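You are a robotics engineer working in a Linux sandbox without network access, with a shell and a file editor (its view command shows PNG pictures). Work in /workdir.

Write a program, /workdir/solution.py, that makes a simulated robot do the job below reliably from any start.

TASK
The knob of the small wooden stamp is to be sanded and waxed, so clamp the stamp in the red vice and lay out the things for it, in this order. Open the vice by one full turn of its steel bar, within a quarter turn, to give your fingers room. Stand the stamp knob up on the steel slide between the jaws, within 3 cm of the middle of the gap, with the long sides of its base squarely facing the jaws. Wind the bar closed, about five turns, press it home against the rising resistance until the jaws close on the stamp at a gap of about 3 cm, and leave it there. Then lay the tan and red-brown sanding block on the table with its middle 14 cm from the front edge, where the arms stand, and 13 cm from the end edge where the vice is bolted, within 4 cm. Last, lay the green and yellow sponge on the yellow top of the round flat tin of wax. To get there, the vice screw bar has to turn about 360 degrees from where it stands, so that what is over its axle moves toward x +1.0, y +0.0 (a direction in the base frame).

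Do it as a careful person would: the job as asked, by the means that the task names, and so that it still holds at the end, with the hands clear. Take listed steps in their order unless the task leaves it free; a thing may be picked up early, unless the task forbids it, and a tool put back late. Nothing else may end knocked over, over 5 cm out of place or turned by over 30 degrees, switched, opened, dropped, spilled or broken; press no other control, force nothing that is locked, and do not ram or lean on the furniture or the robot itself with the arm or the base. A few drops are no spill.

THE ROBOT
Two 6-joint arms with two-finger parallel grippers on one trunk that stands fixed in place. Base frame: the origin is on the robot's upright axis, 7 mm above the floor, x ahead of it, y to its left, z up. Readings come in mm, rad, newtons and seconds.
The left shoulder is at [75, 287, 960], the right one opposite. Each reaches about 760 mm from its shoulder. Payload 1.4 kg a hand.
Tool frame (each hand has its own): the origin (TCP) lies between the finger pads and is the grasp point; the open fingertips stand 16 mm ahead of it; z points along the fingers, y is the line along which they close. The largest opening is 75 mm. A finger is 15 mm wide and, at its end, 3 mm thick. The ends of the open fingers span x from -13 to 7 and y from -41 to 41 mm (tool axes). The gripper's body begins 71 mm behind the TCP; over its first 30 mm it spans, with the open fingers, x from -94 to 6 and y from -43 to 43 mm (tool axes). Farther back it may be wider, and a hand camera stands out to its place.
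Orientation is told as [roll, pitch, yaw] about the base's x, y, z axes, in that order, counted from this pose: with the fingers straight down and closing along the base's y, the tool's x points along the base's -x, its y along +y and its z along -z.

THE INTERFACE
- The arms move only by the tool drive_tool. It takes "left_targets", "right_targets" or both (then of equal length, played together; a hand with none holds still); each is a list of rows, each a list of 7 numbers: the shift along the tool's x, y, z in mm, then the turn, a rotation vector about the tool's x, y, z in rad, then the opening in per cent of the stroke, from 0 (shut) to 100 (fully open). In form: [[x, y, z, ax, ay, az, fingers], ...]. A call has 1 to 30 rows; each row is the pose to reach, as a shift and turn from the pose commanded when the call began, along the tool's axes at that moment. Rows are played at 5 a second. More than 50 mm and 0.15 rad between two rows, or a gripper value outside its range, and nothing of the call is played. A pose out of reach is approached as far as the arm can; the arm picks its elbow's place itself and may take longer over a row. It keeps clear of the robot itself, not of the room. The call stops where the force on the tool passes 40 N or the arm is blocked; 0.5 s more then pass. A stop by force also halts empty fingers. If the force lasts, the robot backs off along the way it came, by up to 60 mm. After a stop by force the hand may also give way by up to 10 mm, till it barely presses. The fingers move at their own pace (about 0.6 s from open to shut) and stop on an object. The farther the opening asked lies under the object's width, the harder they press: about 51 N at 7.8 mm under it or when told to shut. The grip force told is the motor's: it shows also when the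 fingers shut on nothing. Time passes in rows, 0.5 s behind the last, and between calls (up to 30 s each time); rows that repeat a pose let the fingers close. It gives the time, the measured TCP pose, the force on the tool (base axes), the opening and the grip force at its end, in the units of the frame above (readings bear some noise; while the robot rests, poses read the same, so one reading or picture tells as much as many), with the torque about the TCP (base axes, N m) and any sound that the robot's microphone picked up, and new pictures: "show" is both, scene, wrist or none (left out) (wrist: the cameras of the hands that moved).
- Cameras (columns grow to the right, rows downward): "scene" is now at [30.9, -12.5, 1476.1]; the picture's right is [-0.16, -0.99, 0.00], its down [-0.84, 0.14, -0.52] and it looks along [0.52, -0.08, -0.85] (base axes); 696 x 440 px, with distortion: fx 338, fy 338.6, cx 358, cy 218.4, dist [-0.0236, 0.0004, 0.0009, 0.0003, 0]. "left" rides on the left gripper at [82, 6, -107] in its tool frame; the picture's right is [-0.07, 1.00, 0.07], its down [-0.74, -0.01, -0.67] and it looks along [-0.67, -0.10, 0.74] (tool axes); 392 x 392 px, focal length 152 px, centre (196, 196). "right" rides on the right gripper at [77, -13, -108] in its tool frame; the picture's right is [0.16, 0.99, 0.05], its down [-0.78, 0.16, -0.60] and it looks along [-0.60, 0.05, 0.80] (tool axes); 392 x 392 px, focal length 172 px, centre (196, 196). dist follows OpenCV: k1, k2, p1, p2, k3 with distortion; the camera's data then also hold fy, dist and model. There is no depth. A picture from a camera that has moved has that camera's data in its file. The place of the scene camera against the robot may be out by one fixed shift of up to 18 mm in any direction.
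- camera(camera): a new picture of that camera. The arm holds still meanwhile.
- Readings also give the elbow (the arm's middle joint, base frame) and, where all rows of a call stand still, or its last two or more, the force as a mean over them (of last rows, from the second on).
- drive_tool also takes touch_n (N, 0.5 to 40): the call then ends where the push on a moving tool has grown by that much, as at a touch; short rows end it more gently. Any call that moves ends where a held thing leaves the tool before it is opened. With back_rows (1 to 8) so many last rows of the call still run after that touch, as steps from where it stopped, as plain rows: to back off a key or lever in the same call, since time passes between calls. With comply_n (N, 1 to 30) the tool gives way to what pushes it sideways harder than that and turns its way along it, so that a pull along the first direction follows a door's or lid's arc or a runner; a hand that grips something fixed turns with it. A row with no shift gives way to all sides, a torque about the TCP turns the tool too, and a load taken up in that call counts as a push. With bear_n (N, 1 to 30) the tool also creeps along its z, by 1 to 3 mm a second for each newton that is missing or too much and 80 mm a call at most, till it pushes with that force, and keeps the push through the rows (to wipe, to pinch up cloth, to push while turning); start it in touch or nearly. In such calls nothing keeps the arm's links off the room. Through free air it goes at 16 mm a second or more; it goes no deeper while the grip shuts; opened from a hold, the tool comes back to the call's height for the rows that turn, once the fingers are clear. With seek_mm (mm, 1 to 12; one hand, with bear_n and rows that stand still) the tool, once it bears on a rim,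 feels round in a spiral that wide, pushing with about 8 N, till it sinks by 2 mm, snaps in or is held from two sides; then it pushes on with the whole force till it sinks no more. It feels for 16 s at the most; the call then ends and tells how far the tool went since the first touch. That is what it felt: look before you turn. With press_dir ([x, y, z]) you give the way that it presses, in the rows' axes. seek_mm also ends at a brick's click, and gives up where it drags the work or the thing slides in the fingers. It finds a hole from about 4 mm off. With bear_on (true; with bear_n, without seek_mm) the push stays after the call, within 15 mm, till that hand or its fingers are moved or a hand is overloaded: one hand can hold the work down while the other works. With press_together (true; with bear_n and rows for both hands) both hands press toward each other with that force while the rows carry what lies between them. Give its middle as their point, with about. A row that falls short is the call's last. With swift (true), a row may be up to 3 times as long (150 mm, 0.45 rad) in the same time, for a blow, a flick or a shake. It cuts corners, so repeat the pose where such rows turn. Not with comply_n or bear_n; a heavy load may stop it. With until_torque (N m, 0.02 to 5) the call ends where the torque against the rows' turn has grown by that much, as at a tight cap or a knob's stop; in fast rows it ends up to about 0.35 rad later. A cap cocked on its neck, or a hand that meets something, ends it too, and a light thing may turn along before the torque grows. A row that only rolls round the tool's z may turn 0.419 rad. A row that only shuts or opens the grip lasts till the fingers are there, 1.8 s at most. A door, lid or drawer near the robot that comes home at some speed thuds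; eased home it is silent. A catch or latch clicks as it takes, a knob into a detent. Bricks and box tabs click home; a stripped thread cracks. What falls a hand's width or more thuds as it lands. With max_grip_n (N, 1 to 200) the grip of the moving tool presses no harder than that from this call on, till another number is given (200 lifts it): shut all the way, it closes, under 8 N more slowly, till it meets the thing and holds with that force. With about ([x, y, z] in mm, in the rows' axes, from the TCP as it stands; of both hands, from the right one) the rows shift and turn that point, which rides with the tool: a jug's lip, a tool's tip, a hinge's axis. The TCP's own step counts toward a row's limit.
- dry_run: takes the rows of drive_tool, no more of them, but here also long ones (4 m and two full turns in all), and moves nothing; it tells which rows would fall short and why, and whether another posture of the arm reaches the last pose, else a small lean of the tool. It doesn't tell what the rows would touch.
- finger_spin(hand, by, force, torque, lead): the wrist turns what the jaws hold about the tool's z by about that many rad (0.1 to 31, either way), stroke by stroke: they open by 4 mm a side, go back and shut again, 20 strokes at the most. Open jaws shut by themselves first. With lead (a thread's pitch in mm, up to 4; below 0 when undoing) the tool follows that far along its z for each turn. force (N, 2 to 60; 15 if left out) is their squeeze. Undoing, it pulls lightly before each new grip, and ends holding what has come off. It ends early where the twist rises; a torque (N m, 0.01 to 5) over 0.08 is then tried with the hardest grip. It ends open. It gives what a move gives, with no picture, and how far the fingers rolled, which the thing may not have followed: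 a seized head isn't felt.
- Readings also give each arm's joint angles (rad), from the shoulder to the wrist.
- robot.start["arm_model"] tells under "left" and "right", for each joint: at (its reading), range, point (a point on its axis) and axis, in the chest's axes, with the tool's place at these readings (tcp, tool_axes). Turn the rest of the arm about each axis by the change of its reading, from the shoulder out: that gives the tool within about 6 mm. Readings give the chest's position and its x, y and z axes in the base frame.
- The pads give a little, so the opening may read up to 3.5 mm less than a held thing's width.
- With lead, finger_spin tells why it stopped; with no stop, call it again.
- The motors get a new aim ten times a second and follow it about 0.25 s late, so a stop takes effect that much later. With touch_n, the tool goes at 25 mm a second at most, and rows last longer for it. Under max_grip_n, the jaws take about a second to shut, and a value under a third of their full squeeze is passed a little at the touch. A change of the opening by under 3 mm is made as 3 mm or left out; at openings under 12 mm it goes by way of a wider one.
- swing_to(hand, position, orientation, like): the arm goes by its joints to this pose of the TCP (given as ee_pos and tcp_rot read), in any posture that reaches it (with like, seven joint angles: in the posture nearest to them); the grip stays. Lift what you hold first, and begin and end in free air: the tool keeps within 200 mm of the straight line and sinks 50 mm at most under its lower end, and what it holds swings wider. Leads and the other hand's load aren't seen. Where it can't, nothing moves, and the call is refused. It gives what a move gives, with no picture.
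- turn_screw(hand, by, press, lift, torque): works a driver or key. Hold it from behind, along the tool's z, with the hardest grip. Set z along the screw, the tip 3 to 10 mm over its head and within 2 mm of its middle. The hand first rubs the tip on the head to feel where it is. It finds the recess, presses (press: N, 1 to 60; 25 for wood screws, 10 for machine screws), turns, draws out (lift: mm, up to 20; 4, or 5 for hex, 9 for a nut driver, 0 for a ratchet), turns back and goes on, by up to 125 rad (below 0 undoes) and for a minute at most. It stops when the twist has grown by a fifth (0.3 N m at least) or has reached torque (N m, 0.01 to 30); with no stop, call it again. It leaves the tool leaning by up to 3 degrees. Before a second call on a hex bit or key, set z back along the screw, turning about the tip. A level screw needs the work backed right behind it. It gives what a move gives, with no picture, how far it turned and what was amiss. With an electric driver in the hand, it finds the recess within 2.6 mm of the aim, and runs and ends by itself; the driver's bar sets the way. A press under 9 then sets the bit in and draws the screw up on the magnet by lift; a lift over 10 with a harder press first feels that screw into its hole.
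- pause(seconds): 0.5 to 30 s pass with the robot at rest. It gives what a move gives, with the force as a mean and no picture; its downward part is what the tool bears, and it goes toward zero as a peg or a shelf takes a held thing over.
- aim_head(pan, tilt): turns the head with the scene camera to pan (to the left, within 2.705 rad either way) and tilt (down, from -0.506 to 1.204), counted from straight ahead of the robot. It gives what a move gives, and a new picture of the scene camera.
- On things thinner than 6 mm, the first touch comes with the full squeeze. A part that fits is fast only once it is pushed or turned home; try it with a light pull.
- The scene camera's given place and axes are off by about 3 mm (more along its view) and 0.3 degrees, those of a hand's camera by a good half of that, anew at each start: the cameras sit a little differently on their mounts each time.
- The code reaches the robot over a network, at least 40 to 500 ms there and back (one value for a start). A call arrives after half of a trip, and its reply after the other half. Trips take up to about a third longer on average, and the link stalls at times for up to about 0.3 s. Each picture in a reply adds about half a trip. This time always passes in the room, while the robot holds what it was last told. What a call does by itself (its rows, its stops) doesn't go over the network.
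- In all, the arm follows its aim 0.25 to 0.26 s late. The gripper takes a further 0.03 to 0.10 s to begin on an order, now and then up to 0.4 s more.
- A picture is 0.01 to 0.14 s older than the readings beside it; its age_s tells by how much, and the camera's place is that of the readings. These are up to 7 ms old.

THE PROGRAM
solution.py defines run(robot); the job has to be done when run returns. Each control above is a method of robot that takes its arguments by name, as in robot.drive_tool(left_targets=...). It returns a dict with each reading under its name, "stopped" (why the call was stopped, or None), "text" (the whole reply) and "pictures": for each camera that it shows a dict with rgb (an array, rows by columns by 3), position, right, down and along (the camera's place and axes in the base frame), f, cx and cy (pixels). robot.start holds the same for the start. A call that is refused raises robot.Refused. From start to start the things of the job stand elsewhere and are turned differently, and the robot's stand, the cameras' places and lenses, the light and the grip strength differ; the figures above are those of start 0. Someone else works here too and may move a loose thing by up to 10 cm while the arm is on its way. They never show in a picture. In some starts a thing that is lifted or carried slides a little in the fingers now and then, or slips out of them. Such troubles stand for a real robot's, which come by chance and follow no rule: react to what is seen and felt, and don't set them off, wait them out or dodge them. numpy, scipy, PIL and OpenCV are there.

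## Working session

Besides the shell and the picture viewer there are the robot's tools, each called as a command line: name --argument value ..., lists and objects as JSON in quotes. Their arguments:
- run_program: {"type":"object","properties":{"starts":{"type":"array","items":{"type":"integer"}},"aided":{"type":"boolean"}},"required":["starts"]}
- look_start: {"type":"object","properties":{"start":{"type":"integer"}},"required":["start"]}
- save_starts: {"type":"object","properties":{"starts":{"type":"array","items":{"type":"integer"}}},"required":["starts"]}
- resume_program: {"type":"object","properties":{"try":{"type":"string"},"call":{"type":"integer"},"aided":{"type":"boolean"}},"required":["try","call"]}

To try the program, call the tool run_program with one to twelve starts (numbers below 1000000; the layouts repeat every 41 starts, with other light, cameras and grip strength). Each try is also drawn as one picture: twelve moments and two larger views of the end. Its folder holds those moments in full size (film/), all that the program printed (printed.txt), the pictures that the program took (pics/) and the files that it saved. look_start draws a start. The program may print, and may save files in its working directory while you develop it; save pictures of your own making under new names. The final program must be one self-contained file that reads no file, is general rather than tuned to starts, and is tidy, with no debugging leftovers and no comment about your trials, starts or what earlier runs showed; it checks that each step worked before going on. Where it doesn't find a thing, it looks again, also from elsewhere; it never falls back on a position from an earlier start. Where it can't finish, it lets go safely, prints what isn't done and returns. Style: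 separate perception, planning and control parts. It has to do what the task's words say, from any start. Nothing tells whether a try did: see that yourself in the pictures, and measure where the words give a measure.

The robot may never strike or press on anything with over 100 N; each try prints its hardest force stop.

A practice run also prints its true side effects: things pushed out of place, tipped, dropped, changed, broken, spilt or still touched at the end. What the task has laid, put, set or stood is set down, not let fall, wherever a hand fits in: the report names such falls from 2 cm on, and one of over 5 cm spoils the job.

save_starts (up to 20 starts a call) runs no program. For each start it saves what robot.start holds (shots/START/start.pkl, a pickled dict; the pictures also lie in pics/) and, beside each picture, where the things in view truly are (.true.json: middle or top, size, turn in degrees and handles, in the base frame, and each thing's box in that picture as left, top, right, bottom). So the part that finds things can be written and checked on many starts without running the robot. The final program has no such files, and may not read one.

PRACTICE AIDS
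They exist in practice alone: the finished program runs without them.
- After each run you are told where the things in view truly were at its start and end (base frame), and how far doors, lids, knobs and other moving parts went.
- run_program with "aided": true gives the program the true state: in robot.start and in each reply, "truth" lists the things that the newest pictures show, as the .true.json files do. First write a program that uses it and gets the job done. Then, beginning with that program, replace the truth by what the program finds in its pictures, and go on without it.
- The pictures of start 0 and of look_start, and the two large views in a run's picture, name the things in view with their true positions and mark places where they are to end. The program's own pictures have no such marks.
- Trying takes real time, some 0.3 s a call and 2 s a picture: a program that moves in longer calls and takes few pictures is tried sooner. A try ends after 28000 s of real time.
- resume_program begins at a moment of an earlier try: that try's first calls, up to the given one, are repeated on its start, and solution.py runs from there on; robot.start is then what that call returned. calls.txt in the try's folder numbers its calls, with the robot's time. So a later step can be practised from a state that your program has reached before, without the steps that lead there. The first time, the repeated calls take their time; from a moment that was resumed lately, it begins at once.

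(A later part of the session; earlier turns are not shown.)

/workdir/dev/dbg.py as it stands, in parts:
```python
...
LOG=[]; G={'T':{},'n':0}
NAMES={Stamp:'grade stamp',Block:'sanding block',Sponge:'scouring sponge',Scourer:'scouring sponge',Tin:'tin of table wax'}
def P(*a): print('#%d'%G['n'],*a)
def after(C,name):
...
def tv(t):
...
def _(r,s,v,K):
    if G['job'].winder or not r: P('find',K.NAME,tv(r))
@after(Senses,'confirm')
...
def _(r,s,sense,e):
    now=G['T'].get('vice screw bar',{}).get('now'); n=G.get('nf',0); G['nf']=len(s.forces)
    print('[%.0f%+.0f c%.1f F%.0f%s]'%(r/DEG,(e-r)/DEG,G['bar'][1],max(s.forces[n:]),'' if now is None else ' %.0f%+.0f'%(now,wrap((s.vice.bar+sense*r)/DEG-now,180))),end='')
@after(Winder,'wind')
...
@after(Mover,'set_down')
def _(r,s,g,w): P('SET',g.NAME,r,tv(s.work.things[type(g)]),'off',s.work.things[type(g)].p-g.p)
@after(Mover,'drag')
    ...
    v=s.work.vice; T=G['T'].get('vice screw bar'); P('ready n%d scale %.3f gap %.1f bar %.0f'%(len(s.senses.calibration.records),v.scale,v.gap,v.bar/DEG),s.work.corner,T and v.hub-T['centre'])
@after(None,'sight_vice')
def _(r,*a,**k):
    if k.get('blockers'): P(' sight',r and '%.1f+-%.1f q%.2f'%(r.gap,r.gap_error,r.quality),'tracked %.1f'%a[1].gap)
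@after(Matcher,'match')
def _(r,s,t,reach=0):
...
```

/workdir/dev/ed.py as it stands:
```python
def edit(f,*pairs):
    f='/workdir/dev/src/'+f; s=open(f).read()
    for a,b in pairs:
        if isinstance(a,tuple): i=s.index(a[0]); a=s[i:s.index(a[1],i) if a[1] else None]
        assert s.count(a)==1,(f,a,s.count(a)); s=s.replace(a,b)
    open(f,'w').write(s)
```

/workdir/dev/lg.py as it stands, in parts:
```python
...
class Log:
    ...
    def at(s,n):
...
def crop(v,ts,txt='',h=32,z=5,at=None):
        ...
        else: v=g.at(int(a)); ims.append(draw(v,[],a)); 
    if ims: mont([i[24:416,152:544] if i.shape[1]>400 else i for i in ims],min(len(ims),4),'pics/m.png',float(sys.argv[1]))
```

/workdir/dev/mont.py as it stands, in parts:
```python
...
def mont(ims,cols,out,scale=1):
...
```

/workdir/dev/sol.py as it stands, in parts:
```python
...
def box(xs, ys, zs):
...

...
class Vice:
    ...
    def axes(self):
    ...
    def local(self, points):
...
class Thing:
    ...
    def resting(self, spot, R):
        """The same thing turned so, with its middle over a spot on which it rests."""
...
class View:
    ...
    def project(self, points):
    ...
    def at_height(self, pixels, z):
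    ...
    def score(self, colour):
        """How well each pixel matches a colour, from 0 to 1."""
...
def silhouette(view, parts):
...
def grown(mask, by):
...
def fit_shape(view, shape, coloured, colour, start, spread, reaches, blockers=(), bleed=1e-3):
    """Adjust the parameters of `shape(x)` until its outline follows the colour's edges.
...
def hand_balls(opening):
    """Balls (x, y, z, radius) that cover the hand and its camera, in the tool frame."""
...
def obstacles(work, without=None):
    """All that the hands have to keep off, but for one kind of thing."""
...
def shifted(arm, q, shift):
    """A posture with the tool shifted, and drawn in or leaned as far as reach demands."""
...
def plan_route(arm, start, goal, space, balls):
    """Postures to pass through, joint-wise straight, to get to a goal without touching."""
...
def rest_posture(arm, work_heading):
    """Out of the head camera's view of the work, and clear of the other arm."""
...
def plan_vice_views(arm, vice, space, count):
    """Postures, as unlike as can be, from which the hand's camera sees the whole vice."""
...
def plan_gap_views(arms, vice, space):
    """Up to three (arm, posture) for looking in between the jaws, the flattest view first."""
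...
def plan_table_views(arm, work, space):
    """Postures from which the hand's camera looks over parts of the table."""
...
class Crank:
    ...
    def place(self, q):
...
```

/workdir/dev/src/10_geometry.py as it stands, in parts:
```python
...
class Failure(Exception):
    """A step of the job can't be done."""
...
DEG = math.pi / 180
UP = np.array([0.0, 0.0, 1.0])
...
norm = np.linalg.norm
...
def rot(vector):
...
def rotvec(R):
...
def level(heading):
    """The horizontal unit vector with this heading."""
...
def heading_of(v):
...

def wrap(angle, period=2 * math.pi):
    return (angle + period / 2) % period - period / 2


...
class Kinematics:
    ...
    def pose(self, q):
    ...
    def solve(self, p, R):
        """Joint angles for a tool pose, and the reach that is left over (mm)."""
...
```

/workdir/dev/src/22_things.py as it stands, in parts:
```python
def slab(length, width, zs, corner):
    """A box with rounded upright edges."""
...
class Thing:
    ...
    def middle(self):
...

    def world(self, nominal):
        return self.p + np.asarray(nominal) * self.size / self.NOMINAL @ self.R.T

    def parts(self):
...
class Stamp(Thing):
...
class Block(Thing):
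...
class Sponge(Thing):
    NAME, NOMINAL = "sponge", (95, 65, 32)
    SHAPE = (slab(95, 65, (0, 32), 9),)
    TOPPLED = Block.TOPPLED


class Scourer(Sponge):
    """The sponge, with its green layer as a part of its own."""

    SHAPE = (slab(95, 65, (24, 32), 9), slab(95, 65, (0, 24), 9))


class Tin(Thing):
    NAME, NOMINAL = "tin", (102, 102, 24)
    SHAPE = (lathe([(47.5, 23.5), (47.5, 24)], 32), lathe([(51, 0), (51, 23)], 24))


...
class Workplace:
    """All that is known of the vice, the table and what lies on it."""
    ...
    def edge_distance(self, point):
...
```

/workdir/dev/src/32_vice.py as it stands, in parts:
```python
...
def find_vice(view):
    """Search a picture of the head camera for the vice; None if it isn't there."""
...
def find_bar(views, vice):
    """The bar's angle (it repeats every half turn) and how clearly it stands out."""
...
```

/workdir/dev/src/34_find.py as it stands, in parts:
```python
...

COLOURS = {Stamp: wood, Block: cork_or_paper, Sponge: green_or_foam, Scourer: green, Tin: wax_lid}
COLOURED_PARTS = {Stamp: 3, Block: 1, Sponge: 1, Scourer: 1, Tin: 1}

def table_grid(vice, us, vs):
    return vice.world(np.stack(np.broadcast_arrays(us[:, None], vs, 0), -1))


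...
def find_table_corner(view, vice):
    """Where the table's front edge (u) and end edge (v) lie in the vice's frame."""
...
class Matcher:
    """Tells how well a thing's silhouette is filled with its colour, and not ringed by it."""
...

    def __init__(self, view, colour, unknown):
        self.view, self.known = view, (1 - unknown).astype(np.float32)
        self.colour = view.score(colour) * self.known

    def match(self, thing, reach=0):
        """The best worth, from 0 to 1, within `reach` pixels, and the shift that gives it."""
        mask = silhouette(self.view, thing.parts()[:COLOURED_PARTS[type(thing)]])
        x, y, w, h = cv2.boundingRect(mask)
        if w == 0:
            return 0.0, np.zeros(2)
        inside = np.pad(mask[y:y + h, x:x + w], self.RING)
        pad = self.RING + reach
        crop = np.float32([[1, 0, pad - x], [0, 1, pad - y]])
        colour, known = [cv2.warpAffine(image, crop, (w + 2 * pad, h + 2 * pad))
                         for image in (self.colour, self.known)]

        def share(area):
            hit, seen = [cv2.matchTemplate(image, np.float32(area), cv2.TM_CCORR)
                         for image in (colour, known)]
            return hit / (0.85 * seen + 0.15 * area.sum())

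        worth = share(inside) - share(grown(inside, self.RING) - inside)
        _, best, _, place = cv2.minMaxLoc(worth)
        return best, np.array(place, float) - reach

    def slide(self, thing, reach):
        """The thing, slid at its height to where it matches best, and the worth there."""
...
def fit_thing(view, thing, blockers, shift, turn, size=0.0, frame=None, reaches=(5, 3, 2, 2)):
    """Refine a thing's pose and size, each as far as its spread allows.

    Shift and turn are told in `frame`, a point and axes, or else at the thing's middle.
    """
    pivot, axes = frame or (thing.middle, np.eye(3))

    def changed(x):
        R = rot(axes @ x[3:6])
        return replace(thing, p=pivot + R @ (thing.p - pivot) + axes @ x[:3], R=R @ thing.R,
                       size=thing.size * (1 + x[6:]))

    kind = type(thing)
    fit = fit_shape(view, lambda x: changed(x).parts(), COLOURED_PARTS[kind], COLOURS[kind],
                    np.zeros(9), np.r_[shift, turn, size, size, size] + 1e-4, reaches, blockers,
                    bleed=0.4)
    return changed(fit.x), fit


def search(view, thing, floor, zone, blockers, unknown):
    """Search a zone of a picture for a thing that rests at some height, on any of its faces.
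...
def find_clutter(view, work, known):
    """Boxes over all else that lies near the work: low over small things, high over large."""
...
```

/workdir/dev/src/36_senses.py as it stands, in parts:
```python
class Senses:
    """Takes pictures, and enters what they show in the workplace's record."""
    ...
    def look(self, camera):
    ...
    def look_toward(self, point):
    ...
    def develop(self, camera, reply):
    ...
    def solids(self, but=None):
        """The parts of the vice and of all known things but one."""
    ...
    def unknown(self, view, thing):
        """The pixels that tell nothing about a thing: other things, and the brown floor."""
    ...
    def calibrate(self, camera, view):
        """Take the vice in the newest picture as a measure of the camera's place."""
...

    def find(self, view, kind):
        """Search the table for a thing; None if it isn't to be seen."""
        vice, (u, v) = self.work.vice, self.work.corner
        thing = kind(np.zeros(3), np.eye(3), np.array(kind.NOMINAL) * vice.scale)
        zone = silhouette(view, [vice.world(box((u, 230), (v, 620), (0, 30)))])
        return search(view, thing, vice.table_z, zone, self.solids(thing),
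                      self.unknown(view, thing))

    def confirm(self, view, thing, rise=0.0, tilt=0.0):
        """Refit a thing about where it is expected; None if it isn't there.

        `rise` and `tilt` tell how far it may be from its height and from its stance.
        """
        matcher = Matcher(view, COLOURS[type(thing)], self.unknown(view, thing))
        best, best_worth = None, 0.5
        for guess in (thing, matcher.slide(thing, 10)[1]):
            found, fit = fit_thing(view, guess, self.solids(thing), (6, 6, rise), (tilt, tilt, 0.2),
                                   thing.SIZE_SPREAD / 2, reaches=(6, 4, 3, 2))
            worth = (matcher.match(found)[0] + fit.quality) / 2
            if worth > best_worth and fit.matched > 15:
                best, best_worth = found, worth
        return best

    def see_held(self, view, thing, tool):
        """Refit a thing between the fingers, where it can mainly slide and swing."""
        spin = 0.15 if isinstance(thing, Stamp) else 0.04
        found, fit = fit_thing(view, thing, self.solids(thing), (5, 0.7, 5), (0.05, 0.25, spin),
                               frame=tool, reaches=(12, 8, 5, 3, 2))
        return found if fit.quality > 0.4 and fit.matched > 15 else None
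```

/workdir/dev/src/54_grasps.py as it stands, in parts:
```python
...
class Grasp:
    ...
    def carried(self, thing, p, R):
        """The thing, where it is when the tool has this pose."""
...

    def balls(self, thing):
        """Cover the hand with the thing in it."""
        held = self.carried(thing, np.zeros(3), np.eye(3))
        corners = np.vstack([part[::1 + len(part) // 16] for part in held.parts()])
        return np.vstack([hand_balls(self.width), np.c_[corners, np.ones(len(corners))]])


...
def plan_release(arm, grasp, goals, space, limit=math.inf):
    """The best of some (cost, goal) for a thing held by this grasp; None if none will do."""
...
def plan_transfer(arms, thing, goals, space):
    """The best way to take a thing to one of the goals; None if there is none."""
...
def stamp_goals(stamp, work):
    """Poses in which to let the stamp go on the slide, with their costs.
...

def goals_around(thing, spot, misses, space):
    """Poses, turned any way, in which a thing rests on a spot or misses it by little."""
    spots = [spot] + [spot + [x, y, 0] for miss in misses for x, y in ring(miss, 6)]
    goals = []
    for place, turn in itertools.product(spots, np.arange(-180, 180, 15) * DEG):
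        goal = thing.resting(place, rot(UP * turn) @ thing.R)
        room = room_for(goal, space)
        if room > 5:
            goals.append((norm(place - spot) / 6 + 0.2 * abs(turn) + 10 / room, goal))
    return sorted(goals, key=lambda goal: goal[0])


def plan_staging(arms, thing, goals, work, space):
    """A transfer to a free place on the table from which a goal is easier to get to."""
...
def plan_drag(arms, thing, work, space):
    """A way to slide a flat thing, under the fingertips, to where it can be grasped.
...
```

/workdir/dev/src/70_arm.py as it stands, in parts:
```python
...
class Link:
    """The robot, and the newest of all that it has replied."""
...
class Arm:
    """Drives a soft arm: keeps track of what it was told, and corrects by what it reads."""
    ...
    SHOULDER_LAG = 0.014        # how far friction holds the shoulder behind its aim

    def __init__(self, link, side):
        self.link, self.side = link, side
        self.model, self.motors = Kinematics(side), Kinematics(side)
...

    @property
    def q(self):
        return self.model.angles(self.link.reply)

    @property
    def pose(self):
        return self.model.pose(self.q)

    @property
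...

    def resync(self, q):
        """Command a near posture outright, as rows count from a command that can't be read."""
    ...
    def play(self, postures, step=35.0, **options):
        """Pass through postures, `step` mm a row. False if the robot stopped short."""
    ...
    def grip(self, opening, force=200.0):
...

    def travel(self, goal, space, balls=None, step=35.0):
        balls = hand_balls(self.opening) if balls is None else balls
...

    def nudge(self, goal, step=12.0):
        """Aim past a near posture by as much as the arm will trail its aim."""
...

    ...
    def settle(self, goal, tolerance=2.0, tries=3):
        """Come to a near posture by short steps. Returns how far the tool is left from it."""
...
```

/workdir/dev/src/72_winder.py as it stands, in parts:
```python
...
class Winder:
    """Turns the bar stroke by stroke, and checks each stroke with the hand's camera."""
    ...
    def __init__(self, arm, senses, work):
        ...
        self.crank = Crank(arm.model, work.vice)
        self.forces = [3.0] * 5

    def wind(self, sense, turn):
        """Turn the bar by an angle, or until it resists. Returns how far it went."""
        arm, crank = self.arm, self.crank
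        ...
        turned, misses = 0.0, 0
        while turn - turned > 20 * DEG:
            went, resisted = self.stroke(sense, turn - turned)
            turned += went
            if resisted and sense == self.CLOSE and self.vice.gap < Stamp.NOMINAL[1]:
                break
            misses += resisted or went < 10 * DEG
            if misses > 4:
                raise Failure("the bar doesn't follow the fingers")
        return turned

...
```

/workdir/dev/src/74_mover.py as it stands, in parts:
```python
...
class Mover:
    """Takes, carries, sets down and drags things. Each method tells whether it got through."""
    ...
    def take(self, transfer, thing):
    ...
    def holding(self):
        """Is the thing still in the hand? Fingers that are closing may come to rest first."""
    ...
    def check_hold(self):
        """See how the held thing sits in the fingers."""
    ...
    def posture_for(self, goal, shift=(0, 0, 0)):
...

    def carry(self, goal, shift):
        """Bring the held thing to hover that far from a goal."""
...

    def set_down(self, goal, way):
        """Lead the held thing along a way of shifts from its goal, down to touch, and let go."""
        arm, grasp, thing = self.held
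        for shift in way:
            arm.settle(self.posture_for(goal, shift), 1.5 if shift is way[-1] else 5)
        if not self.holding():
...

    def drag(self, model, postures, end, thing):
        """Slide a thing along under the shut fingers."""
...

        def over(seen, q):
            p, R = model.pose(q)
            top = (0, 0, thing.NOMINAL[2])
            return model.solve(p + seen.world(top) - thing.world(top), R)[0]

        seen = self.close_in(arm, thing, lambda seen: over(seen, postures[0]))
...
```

```bash
cd /workdir && python3 - <<'E'
import sys; sys.path.insert(0,'dev')
from ed import edit
edit('22_things.py',(('    SHAPE = (slab(95, 65, (0, 32), 9),)','class Tin('),'''    SHAPE = (slab(95, 65, (24, 32), 9), slab(95, 65, (0, 24), 9))
    TOPPLED = Block.TOPPLED


'''),
('''    def world(self, nominal):
''','''    @property
    def top(self):
        return self.p + self.R[:, 2] * self.size[2]

    def world(self, nominal):
'''))
edit('34_find.py',(('COLOURS = {','def table_grid'),'''def marking(thing):
    """The colour by which a thing is told, and how many of its first parts bear it."""
    if isinstance(thing, Sponge):
        return (green, 1) if thing.tilt < 45 * DEG else (green_or_foam, 2)
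    return {Stamp: (wood, 3), Block: (cork_or_paper, 1), Tin: (wax_lid, 1)}[type(thing)]


'''),
(('    def __init__(self, view, colour, unknown):','    def match('),'''    def __init__(self, view, unknown):
        self.view, self.known = view, (1 - unknown).astype(np.float32)

'''),
("        mask = silhouette(self.view, thing.parts()[:COLOURED_PARTS[type(thing)]])\n","        tint, coloured = marking(thing)\n        mask = silhouette(self.view, thing.parts()[:coloured])\n"),
("for image in (self.colour, self.known)]","for image in (self.view.score(tint) * self.known, self.known)]"),
(('    kind = type(thing)\n    fit = fit_shape','    return changed(fit.x)'),'''    colour, coloured = marking(thing)
    fit = fit_shape(view, lambda x: changed(x).parts(), coloured, colour, np.zeros(9),
                    np.r_[shift, turn, size, size, size] + 1e-4, reaches, blockers, bleed=0.4)
'''),
(('    kind = type(thing)\n    matcher = Matcher','    blobs = '),'''    kind, matcher = type(thing), Matcher(view, unknown)
    telltale = {Block: sandpaper, Sponge: green_or_foam}.get(kind, marking(thing)[0])
    mark = view.score(telltale) * matcher.known * zone
'''))
edit('36_senses.py',(('    def find(self, view, kind):',None),'''    def find(self, view, kind):
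        """Search the table and the tin's lid for a thing; None if it isn't to be seen."""
        vice, (u, v), tin = self.work.vice, self.work.corner, self.work.things.get(Tin)
        thing = kind(np.zeros(3), np.eye(3), np.array(kind.NOMINAL) * vice.scale)
        zone = silhouette(view, [vice.world(box((u, 230), (v, 620), (0, 30)))])
        thing = search(view, thing, vice.table_z, zone, self.solids(thing),
                       self.unknown(view, thing))
        if thing and tin and kind is not Tin:
            raised = view.at_height(view.project(thing.top), thing.top[2] + tin.size[2])
            if apart(raised, tin.p) < tin.size[0] / 2:
                thing.p = thing.p + raised - thing.top
        return thing

    def survey(self, view, kinds):
        """Enter such things as a view shows. Returns the kinds that it does show."""
        seen = []
        for kind in kinds:
            thing = self.find(view, kind)
            if thing:
                self.work.things[kind] = thing
                seen.append(kind)
        return seen

    def confirm(self, view, thing, rise=0.0, tilt=0.0, least=0.5):
        """Refit a thing about where it is expected; None if the match is worth under `least`.

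        `rise` and `tilt` tell how far it may be from its height and from its stance.
        """
        matcher = Matcher(view, self.unknown(view, thing))
        best, best_worth = None, least
        for guess in (thing, matcher.slide(thing, 10)[1]):
            found, fit = fit_thing(view, guess, self.solids(thing), (6, 6, rise), (tilt, tilt, 0.2),
                                   thing.SIZE_SPREAD / 2, reaches=(6, 4, 3, 2))
            worth = (matcher.match(found)[0] + fit.quality) / 2
            if worth > best_worth and fit.matched > 15:
                best, best_worth = found, worth
        return best

    def gone(self, view, thing, covers):
        """Does a view show that a thing has left its place, as far as nothing covers it?"""
        colour, coloured = marking(thing)
        hidden = grown(silhouette(view, view.blockers + covers), 3)
        scores = view.score(colour)[silhouette(view, thing.parts()[:coloured]) > hidden]
        return (0.4 - scores).sum() > 15

    def see_held(self, view, thing, tool):
        """Refit a thing between the fingers, where it can mainly slide and swing."""
        p, R = tool
        spin = 0.15 if isinstance(thing, Stamp) else 0.04
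        best, best_worth = None, 0.4
        for swing in (0, -0.35, 0.35):
            turn = rot(R[:, 1] * swing)
            guess = replace(thing, p=p + turn @ (thing.p - p), R=turn @ thing.R)
            found, fit = fit_thing(view, guess, self.solids(thing), (5, 0.7, 5), (0.05, 0.25, spin),
                                   frame=tool, reaches=(12, 8, 5, 3, 2))
            worth = fit.quality - 0.4 * abs(swing)
            if worth > best_worth and fit.matched > 15:
                best, best_worth = found, worth
        return best
'''))
edit('10_geometry.py',('def wrap(angle','''def apart(a, b):
    """The distance between two points, as seen from above."""
    return math.hypot(a[0] - b[0], a[1] - b[1])


def wrap(angle'''))
edit('70_arm.py',(('    def travel(self','    def nudge'),'''    def travel(self, goal, space):
        """Take the empty hand to a posture by a free way."""
        for _ in range(3):
            if self.play(plan_route(self.model, self.aim, goal, space, hand_balls(self.opening))):
                return
            if np.abs(self.aim - goal).max() < 0.15:
                return
            self.play([shifted(self.model, self.aim, 50 * UP)], step=15)
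        raise Failure(f"the {self.side} arm is held up on its way")

'''))
edit('54_grasps.py',('''    def balls(self, thing):''','''    def is_like(self, other):
        return norm(self.p - other.p) < 12 and norm(rotvec(self.R.T @ other.R)) < 15 * DEG

    def balls(self, thing):'''),
('def goals_around(','''def way_between_jaws(vice, goal):
    """Shifts from a goal on the slide that lead down the middle of the gap, then across."""
    mid_gap = vice.axes[:, 1] * vice.scale * (-vice.gap / 2 - 3 - vice.local(goal.p)[1])
    return [mid_gap + 85 * UP, mid_gap + 22 * UP, 10 * UP]


def way_down(work, goal):
    """The shifts from a goal through which a thing comes down to it."""
    if work.edge_distance(goal.p) < 0:
        return way_between_jaws(work.vice, goal)
    return [35 * UP, 12 * UP]


def goals_around('''),
('''def goals_around(thing, spot, misses, space):
    """Poses, turned any way, in which a thing rests on a spot or misses it by little."""
''','''def goals_around(thing, spot, misses, space):
    """Poses, turned any way, in which a thing rests on a spot or misses it by little."""
'''))
edit('54_grasps.py',(('def way_between_jaws','def goals_around'),'''def way_down(vice, goal):
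    """The shifts from a goal through which a thing comes down to it.

    Between the jaws, they lead down the middle of the gap and only then across.
    """
    _, v, w = vice.local(goal.p)
    if v > 0 or w < vice.SLIDE_TOP - 5:
        return [35 * UP, 12 * UP]
    mid_gap = vice.axes[:, 1] * vice.scale * (-vice.gap / 2 - 3 - v)
    return [mid_gap + 85 * UP, mid_gap + 22 * UP, 10 * UP]


'''))
edit('74_mover.py',
(('    def carry(self','    def set_down'),'''    def carry(self, goal):
        """Bring the held thing to hover over a goal."""
        arm, grasp, thing = self.held
        q = self.posture_for(goal, way_down(self.work.vice, goal)[0])
        space = obstacles(self.work, type(thing))
        for _ in range(2):
            arrived = arm.play(plan_route(arm.model, arm.aim, q, space, grasp.balls(thing)), 22)
            if not self.holding():
                return False
            if arrived or np.abs(arm.aim - q).max() < 0.15:
                arm.settle(q, 5, 2)
                return self.check_hold()
        raise Failure(f"the {arm.side} arm is held up with the {thing.NAME}")

'''),
('''    def set_down(self, goal, way):
        """Lead the held thing along a way of shifts from its goal, down to touch, and let go."""
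        arm, grasp, thing = self.held
        for shift in way:
''','''    def set_down(self, goal):
        """Lower the held thing from over its goal until it touches, and let it go."""
        arm, grasp, thing = self.held
        way = way_down(self.work.vice, goal)
        for shift in way[1:]:
'''),
('    def drag(self, model','''    def put_back(self):
        """Set the held thing down where it was taken from, or close by."""
        arm, grasp, thing = self.held
        space = obstacles(self.work, type(thing))
        spot = np.r_[thing.middle[:2], self.work.vice.table_z]
        release = plan_release(arm.model, grasp, goals_around(thing, spot, (20, 40), space), space)
        goal = release.goal if release else thing
        return self.carry(goal) and self.set_down(goal)

    def tin_gone(self, goal):
        """Was this goal on the tin, and is the tin no longer under it?"""
        arm, grasp, thing = self.held
        tin, covers = self.work.things.get(Tin), grasp.carried(thing, *arm.pose).parts()
        return tin is not None and apart(tin.p, goal.middle) < 20 and any(
            self.senses.gone(self.senses.look(camera), tin, covers)
            for camera in (arm.side, "scene"))

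    def move(self, transfer, thing, goals):
        """Take a thing to its goal, or, if it slides in the fingers, to the best of `goals`."""
        if not (self.take(transfer, thing) and self.carry(transfer.goal)):
            return False
        _, grasp, _ = self.held
        if not grasp.is_like(transfer.grasp):
            transfer = plan_release(transfer.arm, grasp, goals, obstacles(self.work, type(thing)))
            if transfer and not self.carry(transfer.goal):
                return False
        if transfer is None or self.tin_gone(transfer.goal):
            self.put_back()
            return False
        return self.set_down(transfer.goal)

    def drag(self, model'''),
('''            top = (0, 0, thing.NOMINAL[2])
            return model.solve(p + seen.world(top) - thing.world(top), R)[0]
''','''            return model.solve(p + seen.top - thing.top, R)[0]
'''))
E
cat > dev/src/71_scout.py <<'E'
# ======================================================================================
# Control: moving the cameras about
# ======================================================================================

class Scout:
    """Turns the head and moves the hands to get the views that the senses need."""

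    def __init__(self, arms, senses, work):
        self.arms, self.senses, self.work = arms, senses, work
        self.heading = senses.link.reply["head pan, tilt"][0]      # toward the work
        self.loose = [Tin, Sponge, Block, Stamp]

    def park(self, but=None):
        for arm in self.arms.values():
            rest = rest_posture(arm.model, self.heading)
            if arm is not but and np.abs(arm.aim - rest).max() > 0.3:
                arm.travel(rest, obstacles(self.work))
                arm.resync(arm.aim)

    def clear_view(self):
        for arm in self.arms.values():
            arm.resync(arm.q)
            lift = max(10, 1000 - arm.pose[0][2]) * UP
            arm.play([shifted(arm.model, arm.aim, lift), rest_posture(arm.model, self.heading)])
            arm.grip(0)

    def overview(self):
        self.park()
        return self.senses.look_toward(self.work.vice.world([-130, 150, 0]))

    def hand_view(self, arm, q):
        self.park(but=arm)
        arm.travel(q, obstacles(self.work))
        return self.senses.look(arm.side)

    def table_views(self):
        """Views of the table, one after the other, from ever other places."""
        yield self.overview()
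        yield self.senses.look_toward(self.work.spot(250, 400))
        for arm in self.arms.values():
            for q in plan_table_views(arm.model, self.work, obstacles(self.work)):
                yield self.hand_view(arm, q)

    def gap_views(self, models):
        """Views in between the jaws: from these arms' hands, and last from the head."""
        for model, q in plan_gap_views(models, self.work.vice, obstacles(self.work)):
            arm = self.arms[model.side]
            arm.grip(0)
            yield self.hand_view(arm, q)
        yield self.overview()

    def locate(self, kind):
        """Find a thing afresh, and enter all other loose things that are seen meanwhile."""
        for view in self.table_views():
            self.work.things.pop(kind, None)
            if kind in self.senses.survey(view, self.loose):
                return self.work.things[kind]
        raise Failure(f"the {kind.NAME} isn't to be seen")

    def locate_vice(self):
        for pan in (0, -0.5, 0.5, -1.0, 1.0):
            ahead = self.senses.eye + 450 * level(self.heading + pan) - 650 * UP
            self.work.vice = find_vice(self.senses.look_toward(ahead))
            if self.work.vice:
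                self.heading = heading_of(self.work.vice.world([-130, 150, 0]))
                self.senses.calibrate("scene", self.overview())
                return
        raise Failure("the vice isn't to be seen")

    def locate_table(self):
        """Find the table's corner, and all that lies on the table."""
        work, senses = self.work, self.senses
        for target in ([-130, 150, 0], [-300, 50, 0], [-300, 300, 0]):
            view = senses.look_toward(work.vice.world(target))
            work.corner = find_table_corner(view, work.vice)
            if work.corner is not None:
                senses.survey(view, self.loose)
                work.clutter = find_clutter(view, work, senses.solids())
                return
        raise Failure("the table's edges aren't to be seen")

    def calibrate_arms(self):
        """Look at the vice with both hands. Returns the arms whose cameras made it out."""
        vice, senses = self.work.vice, self.senses
        pictures, gaps, calibrated = [], [], []
        for side, arm in self.arms.items():
            sightings = []
            for q in plan_vice_views(arm.model, vice, obstacles(self.work), 9):
                sighting = senses.calibrate(side, self.hand_view(arm, q))
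                if sighting:
                    sightings.append(sighting)
                    pictures.append((side, senses.link.reply))
                if len(sightings) == 5:
                    break
            gaps += [sighting.gap for sighting in sightings]
            if len(sightings) > 1:
                calibrated.append(arm)
        if not calibrated:
            raise Failure("the hands' cameras don't make out the vice")
        vice.gap = float(np.median(gaps))
        vice.bar, _ = find_bar([senses.develop(*picture) for picture in pictures], vice)
        return calibrated
E
cat > dev/src/80_job.py <<'E'
# ======================================================================================
# The job
# ======================================================================================

class Job:
    """The steps of the job. Each checks its result, and raises Failure if it can't get there."""

    BLOCK_SPOT = (140, 130)     # from the table's front edge and from its end edge

    def __init__(self, robot):
        self.link, self.work = Link(robot), Workplace()
        self.arms = {side: Arm(self.link, side) for side in ("right", "left")}
        self.senses = Senses(self.link, {s: arm.model for s, arm in self.arms.items()}, self.work)
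        self.scout = Scout(self.arms, self.senses, self.work)
        self.mover = Mover(self.arms, self.senses, self.work)
        self.models, self.winder = [], None

    def get_ready(self):
        """Find the vice and all else, and calibrate the arms."""
        scout = self.scout
        scout.clear_view()
        scout.locate_vice()
        scout.locate_table()
        arms = scout.calibrate_arms()
        self.senses.survey(scout.overview(), scout.loose)
        self.models = [arm.model for arm in arms]
        nearest = min(arms, key=lambda arm: apart(arm.model.mount, self.work.vice.hub))
        self.winder = Winder(nearest, self.senses, self.work)

    def bring(self, kind, goals, arrived):
        """Take a thing to one of `goals(thing)`, as often as it takes until it has `arrived()`.

        A thing that can't be grasped where it lies is dragged nearer first, and one that
        can't reach a goal in any grasp is first put down in a better place.
        """
        for _ in range(12):
            thing = self.scout.locate(kind)
            options = goals(thing)
            space = obstacles(self.work, kind)
            transfer = plan_transfer(self.models, thing, options, space)
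            if transfer:
                self.scout.park(but=self.arms[transfer.arm.side])
                if self.mover.move(transfer, thing, options) and arrived():
                    return
                continue
            self.scout.park()
            transfer = plan_staging(self.models, thing, options, self.work, space)
            if transfer:
                self.mover.move(transfer, thing, [(0, transfer.goal)])
                continue
            drag = plan_drag(self.models, thing, self.work, space)
            if drag is None:
                raise Failure(f"the {kind.NAME} lies out of the hands' reach")
            self.mover.drag(*drag, thing)
        raise Failure(f"the {kind.NAME} doesn't get to its place")

    def open_vice(self):
        turned = self.winder.wind(Winder.OPEN, 2 * math.pi)
        if abs(turned - 2 * math.pi) > 45 * DEG:
            raise Failure(f"the bar went {turned / DEG:.0f} degrees instead of a full turn")

    def stand_stamp(self):
        self.bring(Stamp, lambda stamp: stamp_goals(stamp, self.work), self.stamp_stands)
        self.scout.loose.remove(Stamp)

    def stamp_stands(self):
        """Look in between the jaws: does the stamp stand there, upright and square?"""
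        vice, stamp = self.work.vice, self.work.things[Stamp]
        stamp = replace(stamp, p=vice.world([*vice.local(stamp.p)[:2], vice.SLIDE_TOP]),
                        R=rot(UP * stamp.yaw))
        for view in self.scout.gap_views(self.models):
            seen = self.senses.confirm(view, stamp, rise=2, tilt=0.08, least=0.3)
            if (seen and seen.tilt < 12 * DEG and abs(wrap(seen.yaw - vice.yaw, math.pi)) < 16 * DEG
                    and apart(seen.p, vice.world([0, -vice.gap / 2, 0])) < 27):
                self.work.things[Stamp] = seen
                return True
        return False

    def close_vice(self):
        vice = self.work.vice
        before = vice.gap
        self.scout.park(but=self.winder.arm)
        self.winder.wind(Winder.CLOSE, 2 * math.pi * (vice.gap - 23) / vice.PITCH)
        if not self.winder.home:
            raise Failure("the jaws meet no resistance")
        self.work.things[Stamp].p += vice.axes[:, 1] * (before - vice.gap) * vice.scale
        if not self.stamp_stands():
            raise Failure("the stamp isn't to be seen upright and square between the jaws")

    def lay_block(self):
        spot = self.work.spot(*self.BLOCK_SPOT)

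        def goals(block):
            return goals_around(block, spot, (10, 20), obstacles(self.work, Block))

        self.bring(Block, goals, lambda: apart(self.scout.locate(Block).middle, spot) < 27)

    def lay_sponge(self):
        def tin_by(sponge):
            covered = sponge.middle[2] > self.work.vice.table_z + sponge.size[2] + 2
            return self.work.things[Tin] if covered else self.scout.locate(Tin)

        def goals(sponge):
            return goals_around(sponge, tin_by(sponge).top, (), obstacles(self.work, Sponge))

        def arrived():
            sponge = self.scout.locate(Sponge)
            return apart(sponge.middle, tin_by(sponge).p) < 20

        self.bring(Sponge, goals, arrived)

    def stand_clear(self):
        """Set down what is still held, and take both hands away from the work."""
        if self.mover.held:
            with suppress(Failure, self.link.robot.Refused):
                self.mover.put_back()
        if not self.mover.held:
            with suppress(Failure, self.link.robot.Refused):
                self.scout.park()


def run(robot):
    job = Job(robot)
    steps = [("finding the work", job.get_ready),
             ("opening the vice", job.open_vice),
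             ("standing the stamp in the vice", job.stand_stamp),
             ("closing the vice", job.close_vice),
             ("laying out the sanding block", job.lay_block),
             ("laying the sponge on the tin", job.lay_sponge)]
    try:
        while steps:
            steps[0][1]()
            steps.pop(0)
        print("The job is done.")
    except (Failure, robot.Refused) as trouble:
        print(f"Stopped: {trouble}. Not done: {', '.join(name for name, _ in steps)}.")
    job.stand_clear()
E
python3 - <<'E'
import sys; sys.path.insert(0,'/workdir/dev')
from ed import edit
edit('72_winder.py',("""        self.forces = [3.0] * 5
""","""        self.forces = [3.0] * 5
        self.home = False       # whether the jaws have been pressed onto the stamp
"""),
("""        while turn - turned > 20 * DEG:
""","""        while turn - turned > 20 * DEG and not self.home:
"""),
("""            if resisted and sense == self.CLOSE and self.vice.gap < Stamp.NOMINAL[1]:
                break
            misses += resisted or went < 10 * DEG
            if misses > 4:
""","""            self.home = resisted and sense == self.CLOSE and self.vice.gap < Stamp.NOMINAL[1]
            misses += resisted or went < 10 * DEG
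            if misses > 5 and not self.home:
"""),
('"""Turn the bar by an angle, or until it resists. Returns how far it went."""','"""Turn the bar by an angle, or until it is home. Returns how far it went."""'))
s=open('/workdir/dev/dbg.py').read()
s=s.replace("Scourer:'scouring sponge',","").replace("def _(r,s,g,w): P('SET'","def _(r,s,g): P('SET'")
s=s.replace("""    if G['job'].winder or not r: P('find',K.NAME,tv(r))""","""    if not r: P('find',K.NAME,None)
@after(Scout,'locate')
def _(r,s,K): P('loc',K.NAME,tv(r))
@after(Senses,'gone')
def _(r,*a):
    if r: P('GONE')
@after(Mover,'put_back')
def _(r,*a): P('PUTBACK',r)""")
s=s[:s.index("@after(None,'sight_vice')")]+s[s.index("@after(Matcher,'match')"):]
s=s.replace("    print('[%.0f%+.0f c","    if abs(e-r)>.1 or max(s.forces[n:])>5 or r<.2: print('[%.0f%+.0f c")
open('/workdir/dev/dbg.py','w').write(s)
E
dev/build.sh; cat dev/src/32_vice.py; cat > dev/t28.py <<'E'
from lg import *
for d in sorted(glob.glob('runs/0[12][0-9]_start*/log.pkl')):
    d=d.split('/')[1]
    if d<'015': continue
    try: g=Log(d)
    except Exception as e: continue
    ns=[e[0] for e in g.log if e[1]=='scene' and e[0]>25]
    for n in sorted({ns[0],ns[-1]}) if ns else []:
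        v=g.at(n); T=g.T.get('scouring sponge'); H=g.T.get('vice screw bar'); tin=g.w.things.get(Tin); t0=time.time()
        if not T or not tin: continue
        g.w.things.pop(Sponge,0); seen=g.S.survey(v,[Tin,Sponge]); s=g.w.things.get(Sponge)
        print(d,n,s and (s.middle-T['centre']-(g.w.vice.hub-H['centre']),round(s.tilt/DEG),round(apart(s.middle,g.w.things[Tin].p))),Tin in seen and g.w.things[Tin].p-tin.p,'%.1fs'%(time.time()-t0))
E
python3 dev/t28.py
```

```text
# ======================================================================================
# Perception: the vice, and the calibration of cameras and arms against it
# ======================================================================================

def vice_red(view):
    r, g, b = np.moveaxis(view.smooth, -1, 0)
    return ramp((r - g - np.abs(g - b)) / (r + 12), 0.2, 0.45)


def bench_height(scale):
    """A first guess only: the whole workplace, heights included, has the vice's scale."""
    return 786.0 * scale - 7.0


def find_vice(view):
    """Search a picture of the head camera for the vice; None if it isn't there."""
    red = cv2.morphologyEx((view.score(vice_red) > 0.7).astype(np.uint8), cv2.MORPH_OPEN,
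                           np.ones((3, 3), np.uint8))
    _, _, stats, centres = cv2.connectedComponentsWithStats(red)
    areas = stats[1:, cv2.CC_STAT_AREA]
    best, best_quality = None, 0.6
    for blob in [i + 1 for i in np.argsort(-areas)[:4] if areas[i] > 200]:
        guesses = []
        for yaw, scale in itertools.product(np.arange(-90, 91, 10) * DEG, (0.93, 0.98, 1.03, 1.07)):
            vice = Vice(np.zeros(3), yaw, scale)
            body = vice.world([0, 55, 50])
            vice.origin = view.at_height(centres[blob], bench_height(scale) + body[2]) - body
            shift, worth = best_shift(view, vice.parts()[:Vice.RED_PARTS], vice_red, 14)
            vice.origin = view.at_height(view.project(vice.origin) + shift, vice.table_z)
            guesses.append((worth, vice))
        guess = max(guesses, key=lambda g: g[0])[1]

        def placed(x):
            return Vice(np.array([x[0], x[1], bench_height(x[3])]), *x[2:])

        fit = fit_shape(view, lambda x: placed(x).parts()[:-1], Vice.RED_PARTS, vice_red,
                        [*guess.origin[:2], guess.yaw, guess.scale, guess.gap],
                        [30, 30, 0.3, 0.05, 20], (7, 5, 3, 2))
        if fit.quality > best_quality and fit.matched > 60:
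            best, best_quality = placed(fit.x), fit.quality
        if best_quality > 0.8:
            break
    return best


@dataclass
class Sighting:
    """The vice's pose in a camera's own frame, in nominal lengths."""

    place: np.ndarray
    axes: np.ndarray
    covariance: np.ndarray
    gap: float
    gap_error: float
    quality: float

    PIVOT = np.array([0.0, 0.0, 60.0])

    def camera(self, vice):
        """The pose that this gives the camera in the base frame."""
        R = vice.axes @ self.axes.T
        return vice.world(self.PIVOT) - R @ self.place * vice.scale, R


def sight_vice(view, vice, rough=False, gap_spread=3.0, blockers=()):
    """Fit the vice freely to one view; `rough` says that the view's pose may be far off."""
    pivot = vice.world(Sighting.PIVOT)
    start = np.array([0, 0, 0, 0, 0, 0, vice.gap], float)
    if rough:
        shift, _ = best_shift(view, vice.parts()[:Vice.RED_PARTS], vice_red, 40)
        px = view.project(pivot)
        turn = np.cross(view.rays(px), view.rays(px + shift))
        start[:6] = *(np.cross(turn, pivot - view.p) @ view.R), *(turn @ view.R)

    def shape(x):
        turn, place = rot(view.R @ x[3:6]), pivot + view.R @ x[:3]
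        return [place + (part - pivot) @ turn.T for part in replace(vice, gap=x[6]).parts()[:-1]]

    spread = [15] * 3 + [0.08] * 3 if rough else [4] * 3 + [0.02] * 3
    fit = fit_shape(view, shape, Vice.RED_PARTS, vice_red, start, spread + [gap_spread],
                    (12, 9, 6, 4, 3, 2) if rough else (6, 4, 2), [vice.parts()[-1], *blockers])
    if fit.quality < 0.55 or fit.matched < 40:
        return None
    place = ((pivot - view.p) @ view.R + fit.x[:3]) / vice.scale
    return Sighting(place, rot(fit.x[3:6]) @ view.R.T @ vice.axes, fit.covariance[:6, :6],
                    fit.x[6], math.sqrt(fit.covariance[6, 6]), fit.quality)


def bar_contrast(view, vice, points, spokes):
    """How well a bar through each point shows against both its sides, and if it is in sight."""
    side = np.cross(points - view.p, spokes)
    px = view.project(points)
    half = view.project(points + 4.0 * side / norm(side, axis=-1, keepdims=True)) - px
    width = norm(half, axis=-1, keepdims=True) + 1e-6
    rgb = np.log(cv2.GaussianBlur(view.rgb, (0, 0), 0.6) + 15)
    inner, outer = half * np.maximum(1 - 1.2 / width, 0), half * (1 + 1.8 / width)
    sides = [norm(sample(rgb, px + s * inner) - sample(rgb, px + s * outer), axis=-1)
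             for s in (-1, 1)]
    behind = vice.local(view.p)[1] > vice.local(vice.hub)[1]
    seen = view.sees(points, vice.parts()[0 if behind else -2:-1])
    return np.minimum(np.minimum(*sides), 0.6) * seen, seen


def find_bar(views, vice):
    """The bar's angle (it repeats every half turn) and how clearly it stands out."""
    angles = np.arange(-90, 90, 2) * DEG
    radii = np.r_[-78:-20:4, 22:80:4] * vice.scale
    spokes = np.array([vice.spoke(a) for a in angles])[:, None]
    evidence = np.zeros(len(angles))
    for along_screw in np.linspace(-6, 6, 9):
        points = vice.hub + along_screw * vice.axes[:, 1] + radii[:, None] * spokes
        contrast, seen = np.sum([bar_contrast(v, vice, points, spokes) for v in views], (0, 3))
        evidence = np.maximum(evidence, contrast / (seen + 10) * (1 - (along_screw / 16) ** 2))
    best = np.argmax(evidence)
    others = np.abs(wrap(angles - angles[best], math.pi)) > 20 * DEG
    return angles[best], evidence[best] / (evidence[others].max() + 1e-6)


class Calibration:
    """Joint estimate of the vice's pose, the head camera's error and the arms' errors."""

    HEAD_SPREAD = [5.0] * 3 + [0.004] * 3
    ARM_SPREAD = [0.025, 0.035, 0.06, 0.06, 0.05, 0.05] + [2.0, 2.0, 4.0] + [1.5] * 3 + [0.003] * 3

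    def __init__(self, arms):
        self.arms = arms
        self.spread = np.array([40, 40, 40, 0.1, 0.05] + self.HEAD_SPREAD + 2 * self.ARM_SPREAD)
        self.x = np.zeros(len(self.spread))
        self.records = []

    def errors(self, camera):
        return self.x[{"scene": slice(5, 11), "left": slice(11, 26), "right": slice(26, 41)}[camera]]

    def mounting(self, camera, reply):
        """The camera's pose as it is read: for a hand's camera, in the tool frame."""
        view = View(reply["pictures"][camera])
        if camera == "scene":
            return None, view.p, view.R
        p, R = read_pose(reply, camera)
        return self.arms[camera].angles(reply), (view.p - p) @ R, R.T @ view.R

    def camera_pose(self, camera, q, place, axes):
        error = self.errors(camera)[-6:]
        p, R = (np.zeros(3), np.eye(3)) if camera == "scene" else self.arms[camera].pose(q)
        return p + R @ (place + error[:3]), R @ axes @ rot(error[3:])

    def view(self, camera, reply):
        """The reply's picture, placed where its camera truly is."""
        view = View(reply["pictures"][camera])
        q, place, axes = self.mounting(camera, reply)
        view.p, view.R = self.camera_pose(camera, q, place, axes)
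        if camera != "scene":
            view.blockers = hand_parts(*self.arms[camera].pose(q), reply[camera + "_gripper_width"])
            return view
        for side, arm in self.arms.items():
            joints, R = arm.links(arm.angles(reply))
            view.blockers += hand_parts(joints[-1], R, reply[side + "_gripper_width"])
            view.blockers += [rod(a - 40 * unit(b - a), b + 40 * unit(b - a), 42)
                              for a, b in zip(joints[:3], joints[1:4])]
            view.blockers += [joints[-1] + box((0, 103), (-22, 22), (-130, -90)) @ R.T]
        view.blockers = [DECK] + [part for part in view.blockers if view.frames(part, -150).any()]
        return view

    def add(self, camera, reply, sighting, vice):
        """Take in one more sighting, and move `vice` and the arms' models to suit them all."""
        lever = np.vstack([np.cross(np.eye(3), sighting.place).T, np.eye(3)])
        wobble = 0.001 if camera == "scene" else 0.004
        covariance = sighting.covariance + np.diag([1, 1, 1, 0, 0, 0]) + wobble ** 2 * lever @ lever.T
        whiten = np.linalg.inv(np.linalg.cholesky(covariance))
        self.records.append((camera, self.mounting(camera, reply), sighting, whiten))
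        before = np.array([*vice.origin, vice.yaw, vice.scale])

        def misfit(scaled):
            self.x = scaled * self.spread
            pose = before + self.x[:5]
            vice.origin, vice.yaw, vice.scale = pose[:3], pose[3], pose[4]
            for side, arm in self.arms.items():
                arm.offset, arm.shift = self.errors(side)[:6], self.errors(side)[6:9]
            pivot, axes = vice.world(Sighting.PIVOT), vice.axes
            off = [scaled, [(vice.table_z - bench_height(vice.scale)) / 8.0]]
            for name, mounting, seen, weight in self.records:
                p, R = self.camera_pose(name, *mounting)
                turn = R.T @ axes @ seen.axes.T
                off.append(weight @ np.r_[(pivot - p) @ R / vice.scale - seen.place,
                                          (turn - turn.T)[[2, 0, 1], [1, 2, 0]] / 2])
            return np.concatenate(off)

        self.x[:5] = 0
        misfit(least_squares(misfit, self.x / self.spread, loss="soft_l1", f_scale=2.0,
                             max_nfev=25).x)


def read_pose(reply, side):
    """The tool's pose as the motors tell it."""
    R = Rotation.from_euler("xyz", reply[side + "_tcp_rot"]).as_matrix() @ FINGERS_DOWN
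    return np.array(reply[side + "_ee_pos"], float), R
015_start0 34 (array([ 1.7, -0. , -0.8]), 0, 185) [ -9.9  -6.3 -10. ] 1.3s
015_start0 489 (array([3.1, 4.6, 2.9]), 180, 3) False 1.0s
015_start36 36 (array([ 0.9,  1.2, -1. ]), 0, 179) [-12.8  -8.2  -1.8] 1.2s
015_start36 560 (array([-2.3, -2.8,  2.4]), 180, 3) False 1.6s
016_start11 35 (array([ 3.1,  1.4, -1.2]), 180, 211) [-3.1 -0.9  1.3] 1.9s
016_start11 479 (array([1.1, 3.8, 2.1]), 0, 3) False 1.9s
016_start19 36 (array([ 1.5,  1.6, -1.2]), 180, 197) [-2.4 -4.7 -2.7] 2.4s
016_start19 581 (array([1.8, 4.4, 2.6]), 90, 9) [-0.  -1.3 -0. ] 2.0s
016_start28 35 (array([-1.9,  2. , -0.8]), 0, 129) [-4.1  9.5 -3.7] 1.2s
016_start28 510 (array([-2.2,  2.3, -0.8]), 0, 129) [ 0.1 -0.   0. ] 1.2s
016_start36 36 (array([-2.2, -1.2, -1. ]), 180, 176) [-14.2  -7.3  -0.9] 1.0s
016_start36 564 (array([-3.2, -1.4,  2.4]), 180, 6) False 1.7s
016_start39 36 (array([ 7.1,  1. , -1.1]), 0, 115) [-1.8 -8.4  4.4] 1.6s
016_start39 547 (array([ 0.7, -0.8,  2.4]), 180, 2) False 1.2s
016_start4 36 (array([ 0.3,  1.2, -1.1]), 0, 133) [8.1 1.5 2.5] 2.1s
016_start4 85 (array([-1.9, -0.3, -1.1]), 0, 133) [ 0.2 -0.3 -0. ] 2.3s
019_start36 35 (array([ 0.6,  2. , -1. ]), 0, 179) [-13.9  -8.2  -2.5] 1.2s
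019_start39 36 (array([ 6.8,  1.1, -1.1]), 0, 114) [-1.2 -7.1  4.7] 1.4s
019_start39 190 (array([ 8. ,  3.5, -1.1]), 0, 115) [ 0.  -0.3 -0. ] 1.2s
020_start19 36 (array([ 2.2,  0.7, -1.1]), 180, 197) [-2.2 -4.9 -1.9] 2.2s
020_start19 539 (array([0. , 3.1, 2.2]), 0, 1) False 1.6s
020_start21 36 (array([ 3.1,  5.3, -0.9]), 0, 166) [ 4.6  1.2 -5.7] 1.2s
020_start21 579 (array([-3.1,  1.4,  2.2]), 0, 7) False 1.4s
020_start28 34 (array([-2.2, -1.6, -0.6]), 180, 128) [-5.3 10.2 -3.8] 1.0s
020_start28 552 (array([-5. , -3.3,  2.3]), 180, 8) False 1.5s
020_start4 34 (array([ 0.7,  1.3, -1.1]), 0, 133) [8.8 1.5 2.9] 2.5s
020_start4 91 (array([-0.7, -0.1, -1.1]), 0, 133) [ 0.1 -0.3 -0. ] 2.1s
021_start16 35 (array([ 3.2,  3.2, -1.3]), 180, 200) [-3.6  4.6 -0.5] 2.2s
021_start16 99 (array([ 5.7,  5.5, -1.3]), 0, 202) [-0.  -0.2 -0. ] 2.2s
021_start20 36 (array([ 3.1, -1.6, -0.4]), 0, 132) [ 3.5 -1.8  3. ] 1.5s
021_start20 103 (array([ 3.4, -1.4, -0.4]), 0, 132) [-0.1 -0.  -0. ] 1.1s
021_start21 35 (array([-13.6,  -4.7,  16.4]), 90, 146) [ 3.8  0.3 -5.6] 1.3s
021_start21 102 (array([ 4.1,  4.8, -0.8]), 0, 165) [-0.  0.  0.] 1.4s
021_start27 35 (array([-2.3,  1.8, -0.8]), 0, 159) [ 3.9 -3.3 -2.2] 2.3s
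021_start27 102 (array([-3. ,  2.1, -0.8]), 0, 159) [-0. -0. -0.] 2.1s
021_start37 36 (array([ 0.4,  2.9, -0.9]), 0, 117) [ 7.5  4.6 -1.3] 1.7s
021_start37 103 (array([-0.2,  2.5, -0.9]), 0, 117) [-0. -0. -0.] 2.2s
021_start4 36 (array([-0. ,  0.2, -1. ]), 0, 134) [6.9 2.  0.8] 1.8s
021_start4 100 (array([ 0.1,  0.2, -1. ]), 0, 133) [ 0.2 -0.2  0. ] 2.2s
```

```bash
cd /workdir && cat > dev/t29.py <<'E'
from lg import *
ims=[]
for d,n in (('021_start21',35),('021_start16',35),('020_start28',552),('016_start39',547),('020_start28',538),('020_start21',564)):
    g=Log(d); v=g.at(n); T=g.T.get('scouring sponge'); s=g.w.things[Sponge]
    if g.cam!='scene':
        c=np.array(T['corners']); a,b=(c[0]-c[3])[:2],(c[1]-c[0])[:2]; a=a if norm(a)>norm(b) else b
        s=replace(s,p=np.array(T['centre'])-[0,0,17]+({538:[-10,8,0],564:[9,0,-6]}[n]),R=rot(UP*heading_of(a)))
    M=Matcher(v,g.S.unknown(v,s)); o=[]
    for t in (s,s.resting(s.p,s.R@Block.TOPPLED[0])):
        f,fit=fit_thing(v,t,g.S.solids(t),(10,10,0),(0,0,.3),0.002,reaches=(8,5,3,2,2)); o.append(f); print(d,n,'q%.2f m%d w%.2f'%(fit.quality,fit.matched,M.match(f)[0]),end=' | ')
    m=silhouette(v,o[0].parts()[:1])>0; print(np.percentile(v.hue[m],(5,25,50,75,95)),np.percentile(v.chroma[m],(5,50,95)))
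    ims.append(crop(v,o[:1],d,h=32 if g.cam=='scene' else 80,z=5 if g.cam=='scene' else 2))
mont(ims,3,'pics/m.png',1)
E
python3 dev/t29.py
```

```text
021_start21 35 q0.94 m46 w0.80 | 021_start21 35 q1.00 m54 w0.83 | [117.2 127.2 129.2 130.4 134.8] [0.1 0.4 0.5]
021_start16 35 q0.92 m45 w0.84 | 021_start16 35 q1.00 m55 w0.88 | [106.3 132.7 134.5 135.9 137.5] [0.1 0.5 0.7]
020_start28 552 q0.79 m42 w0.48 | 020_start28 552 q0.98 m58 w0.49 | [108.1 127.2 128.6 129.6 136.2] [0.1 0.6 0.6]
016_start39 547 q0.82 m40 w0.49 | 016_start39 547 q1.00 m55 w0.46 | [ 82.7 121.2 124.1 126.  127.4] [0.1 0.6 0.7]
020_start28 538 q0.75 m72 w0.72 | 020_start28 538 q0.49 m52 w0.66 | [ 75.1 116.7 127.8 132.  134.6] [0.2 0.6 0.7]
020_start21 564 q0.52 m57 w0.62 | 020_start21 564 q0.44 m59 w0.62 | [ 73.2 107.2 121.9 125.2 129. ] [0.2 0.4 0.7]
```

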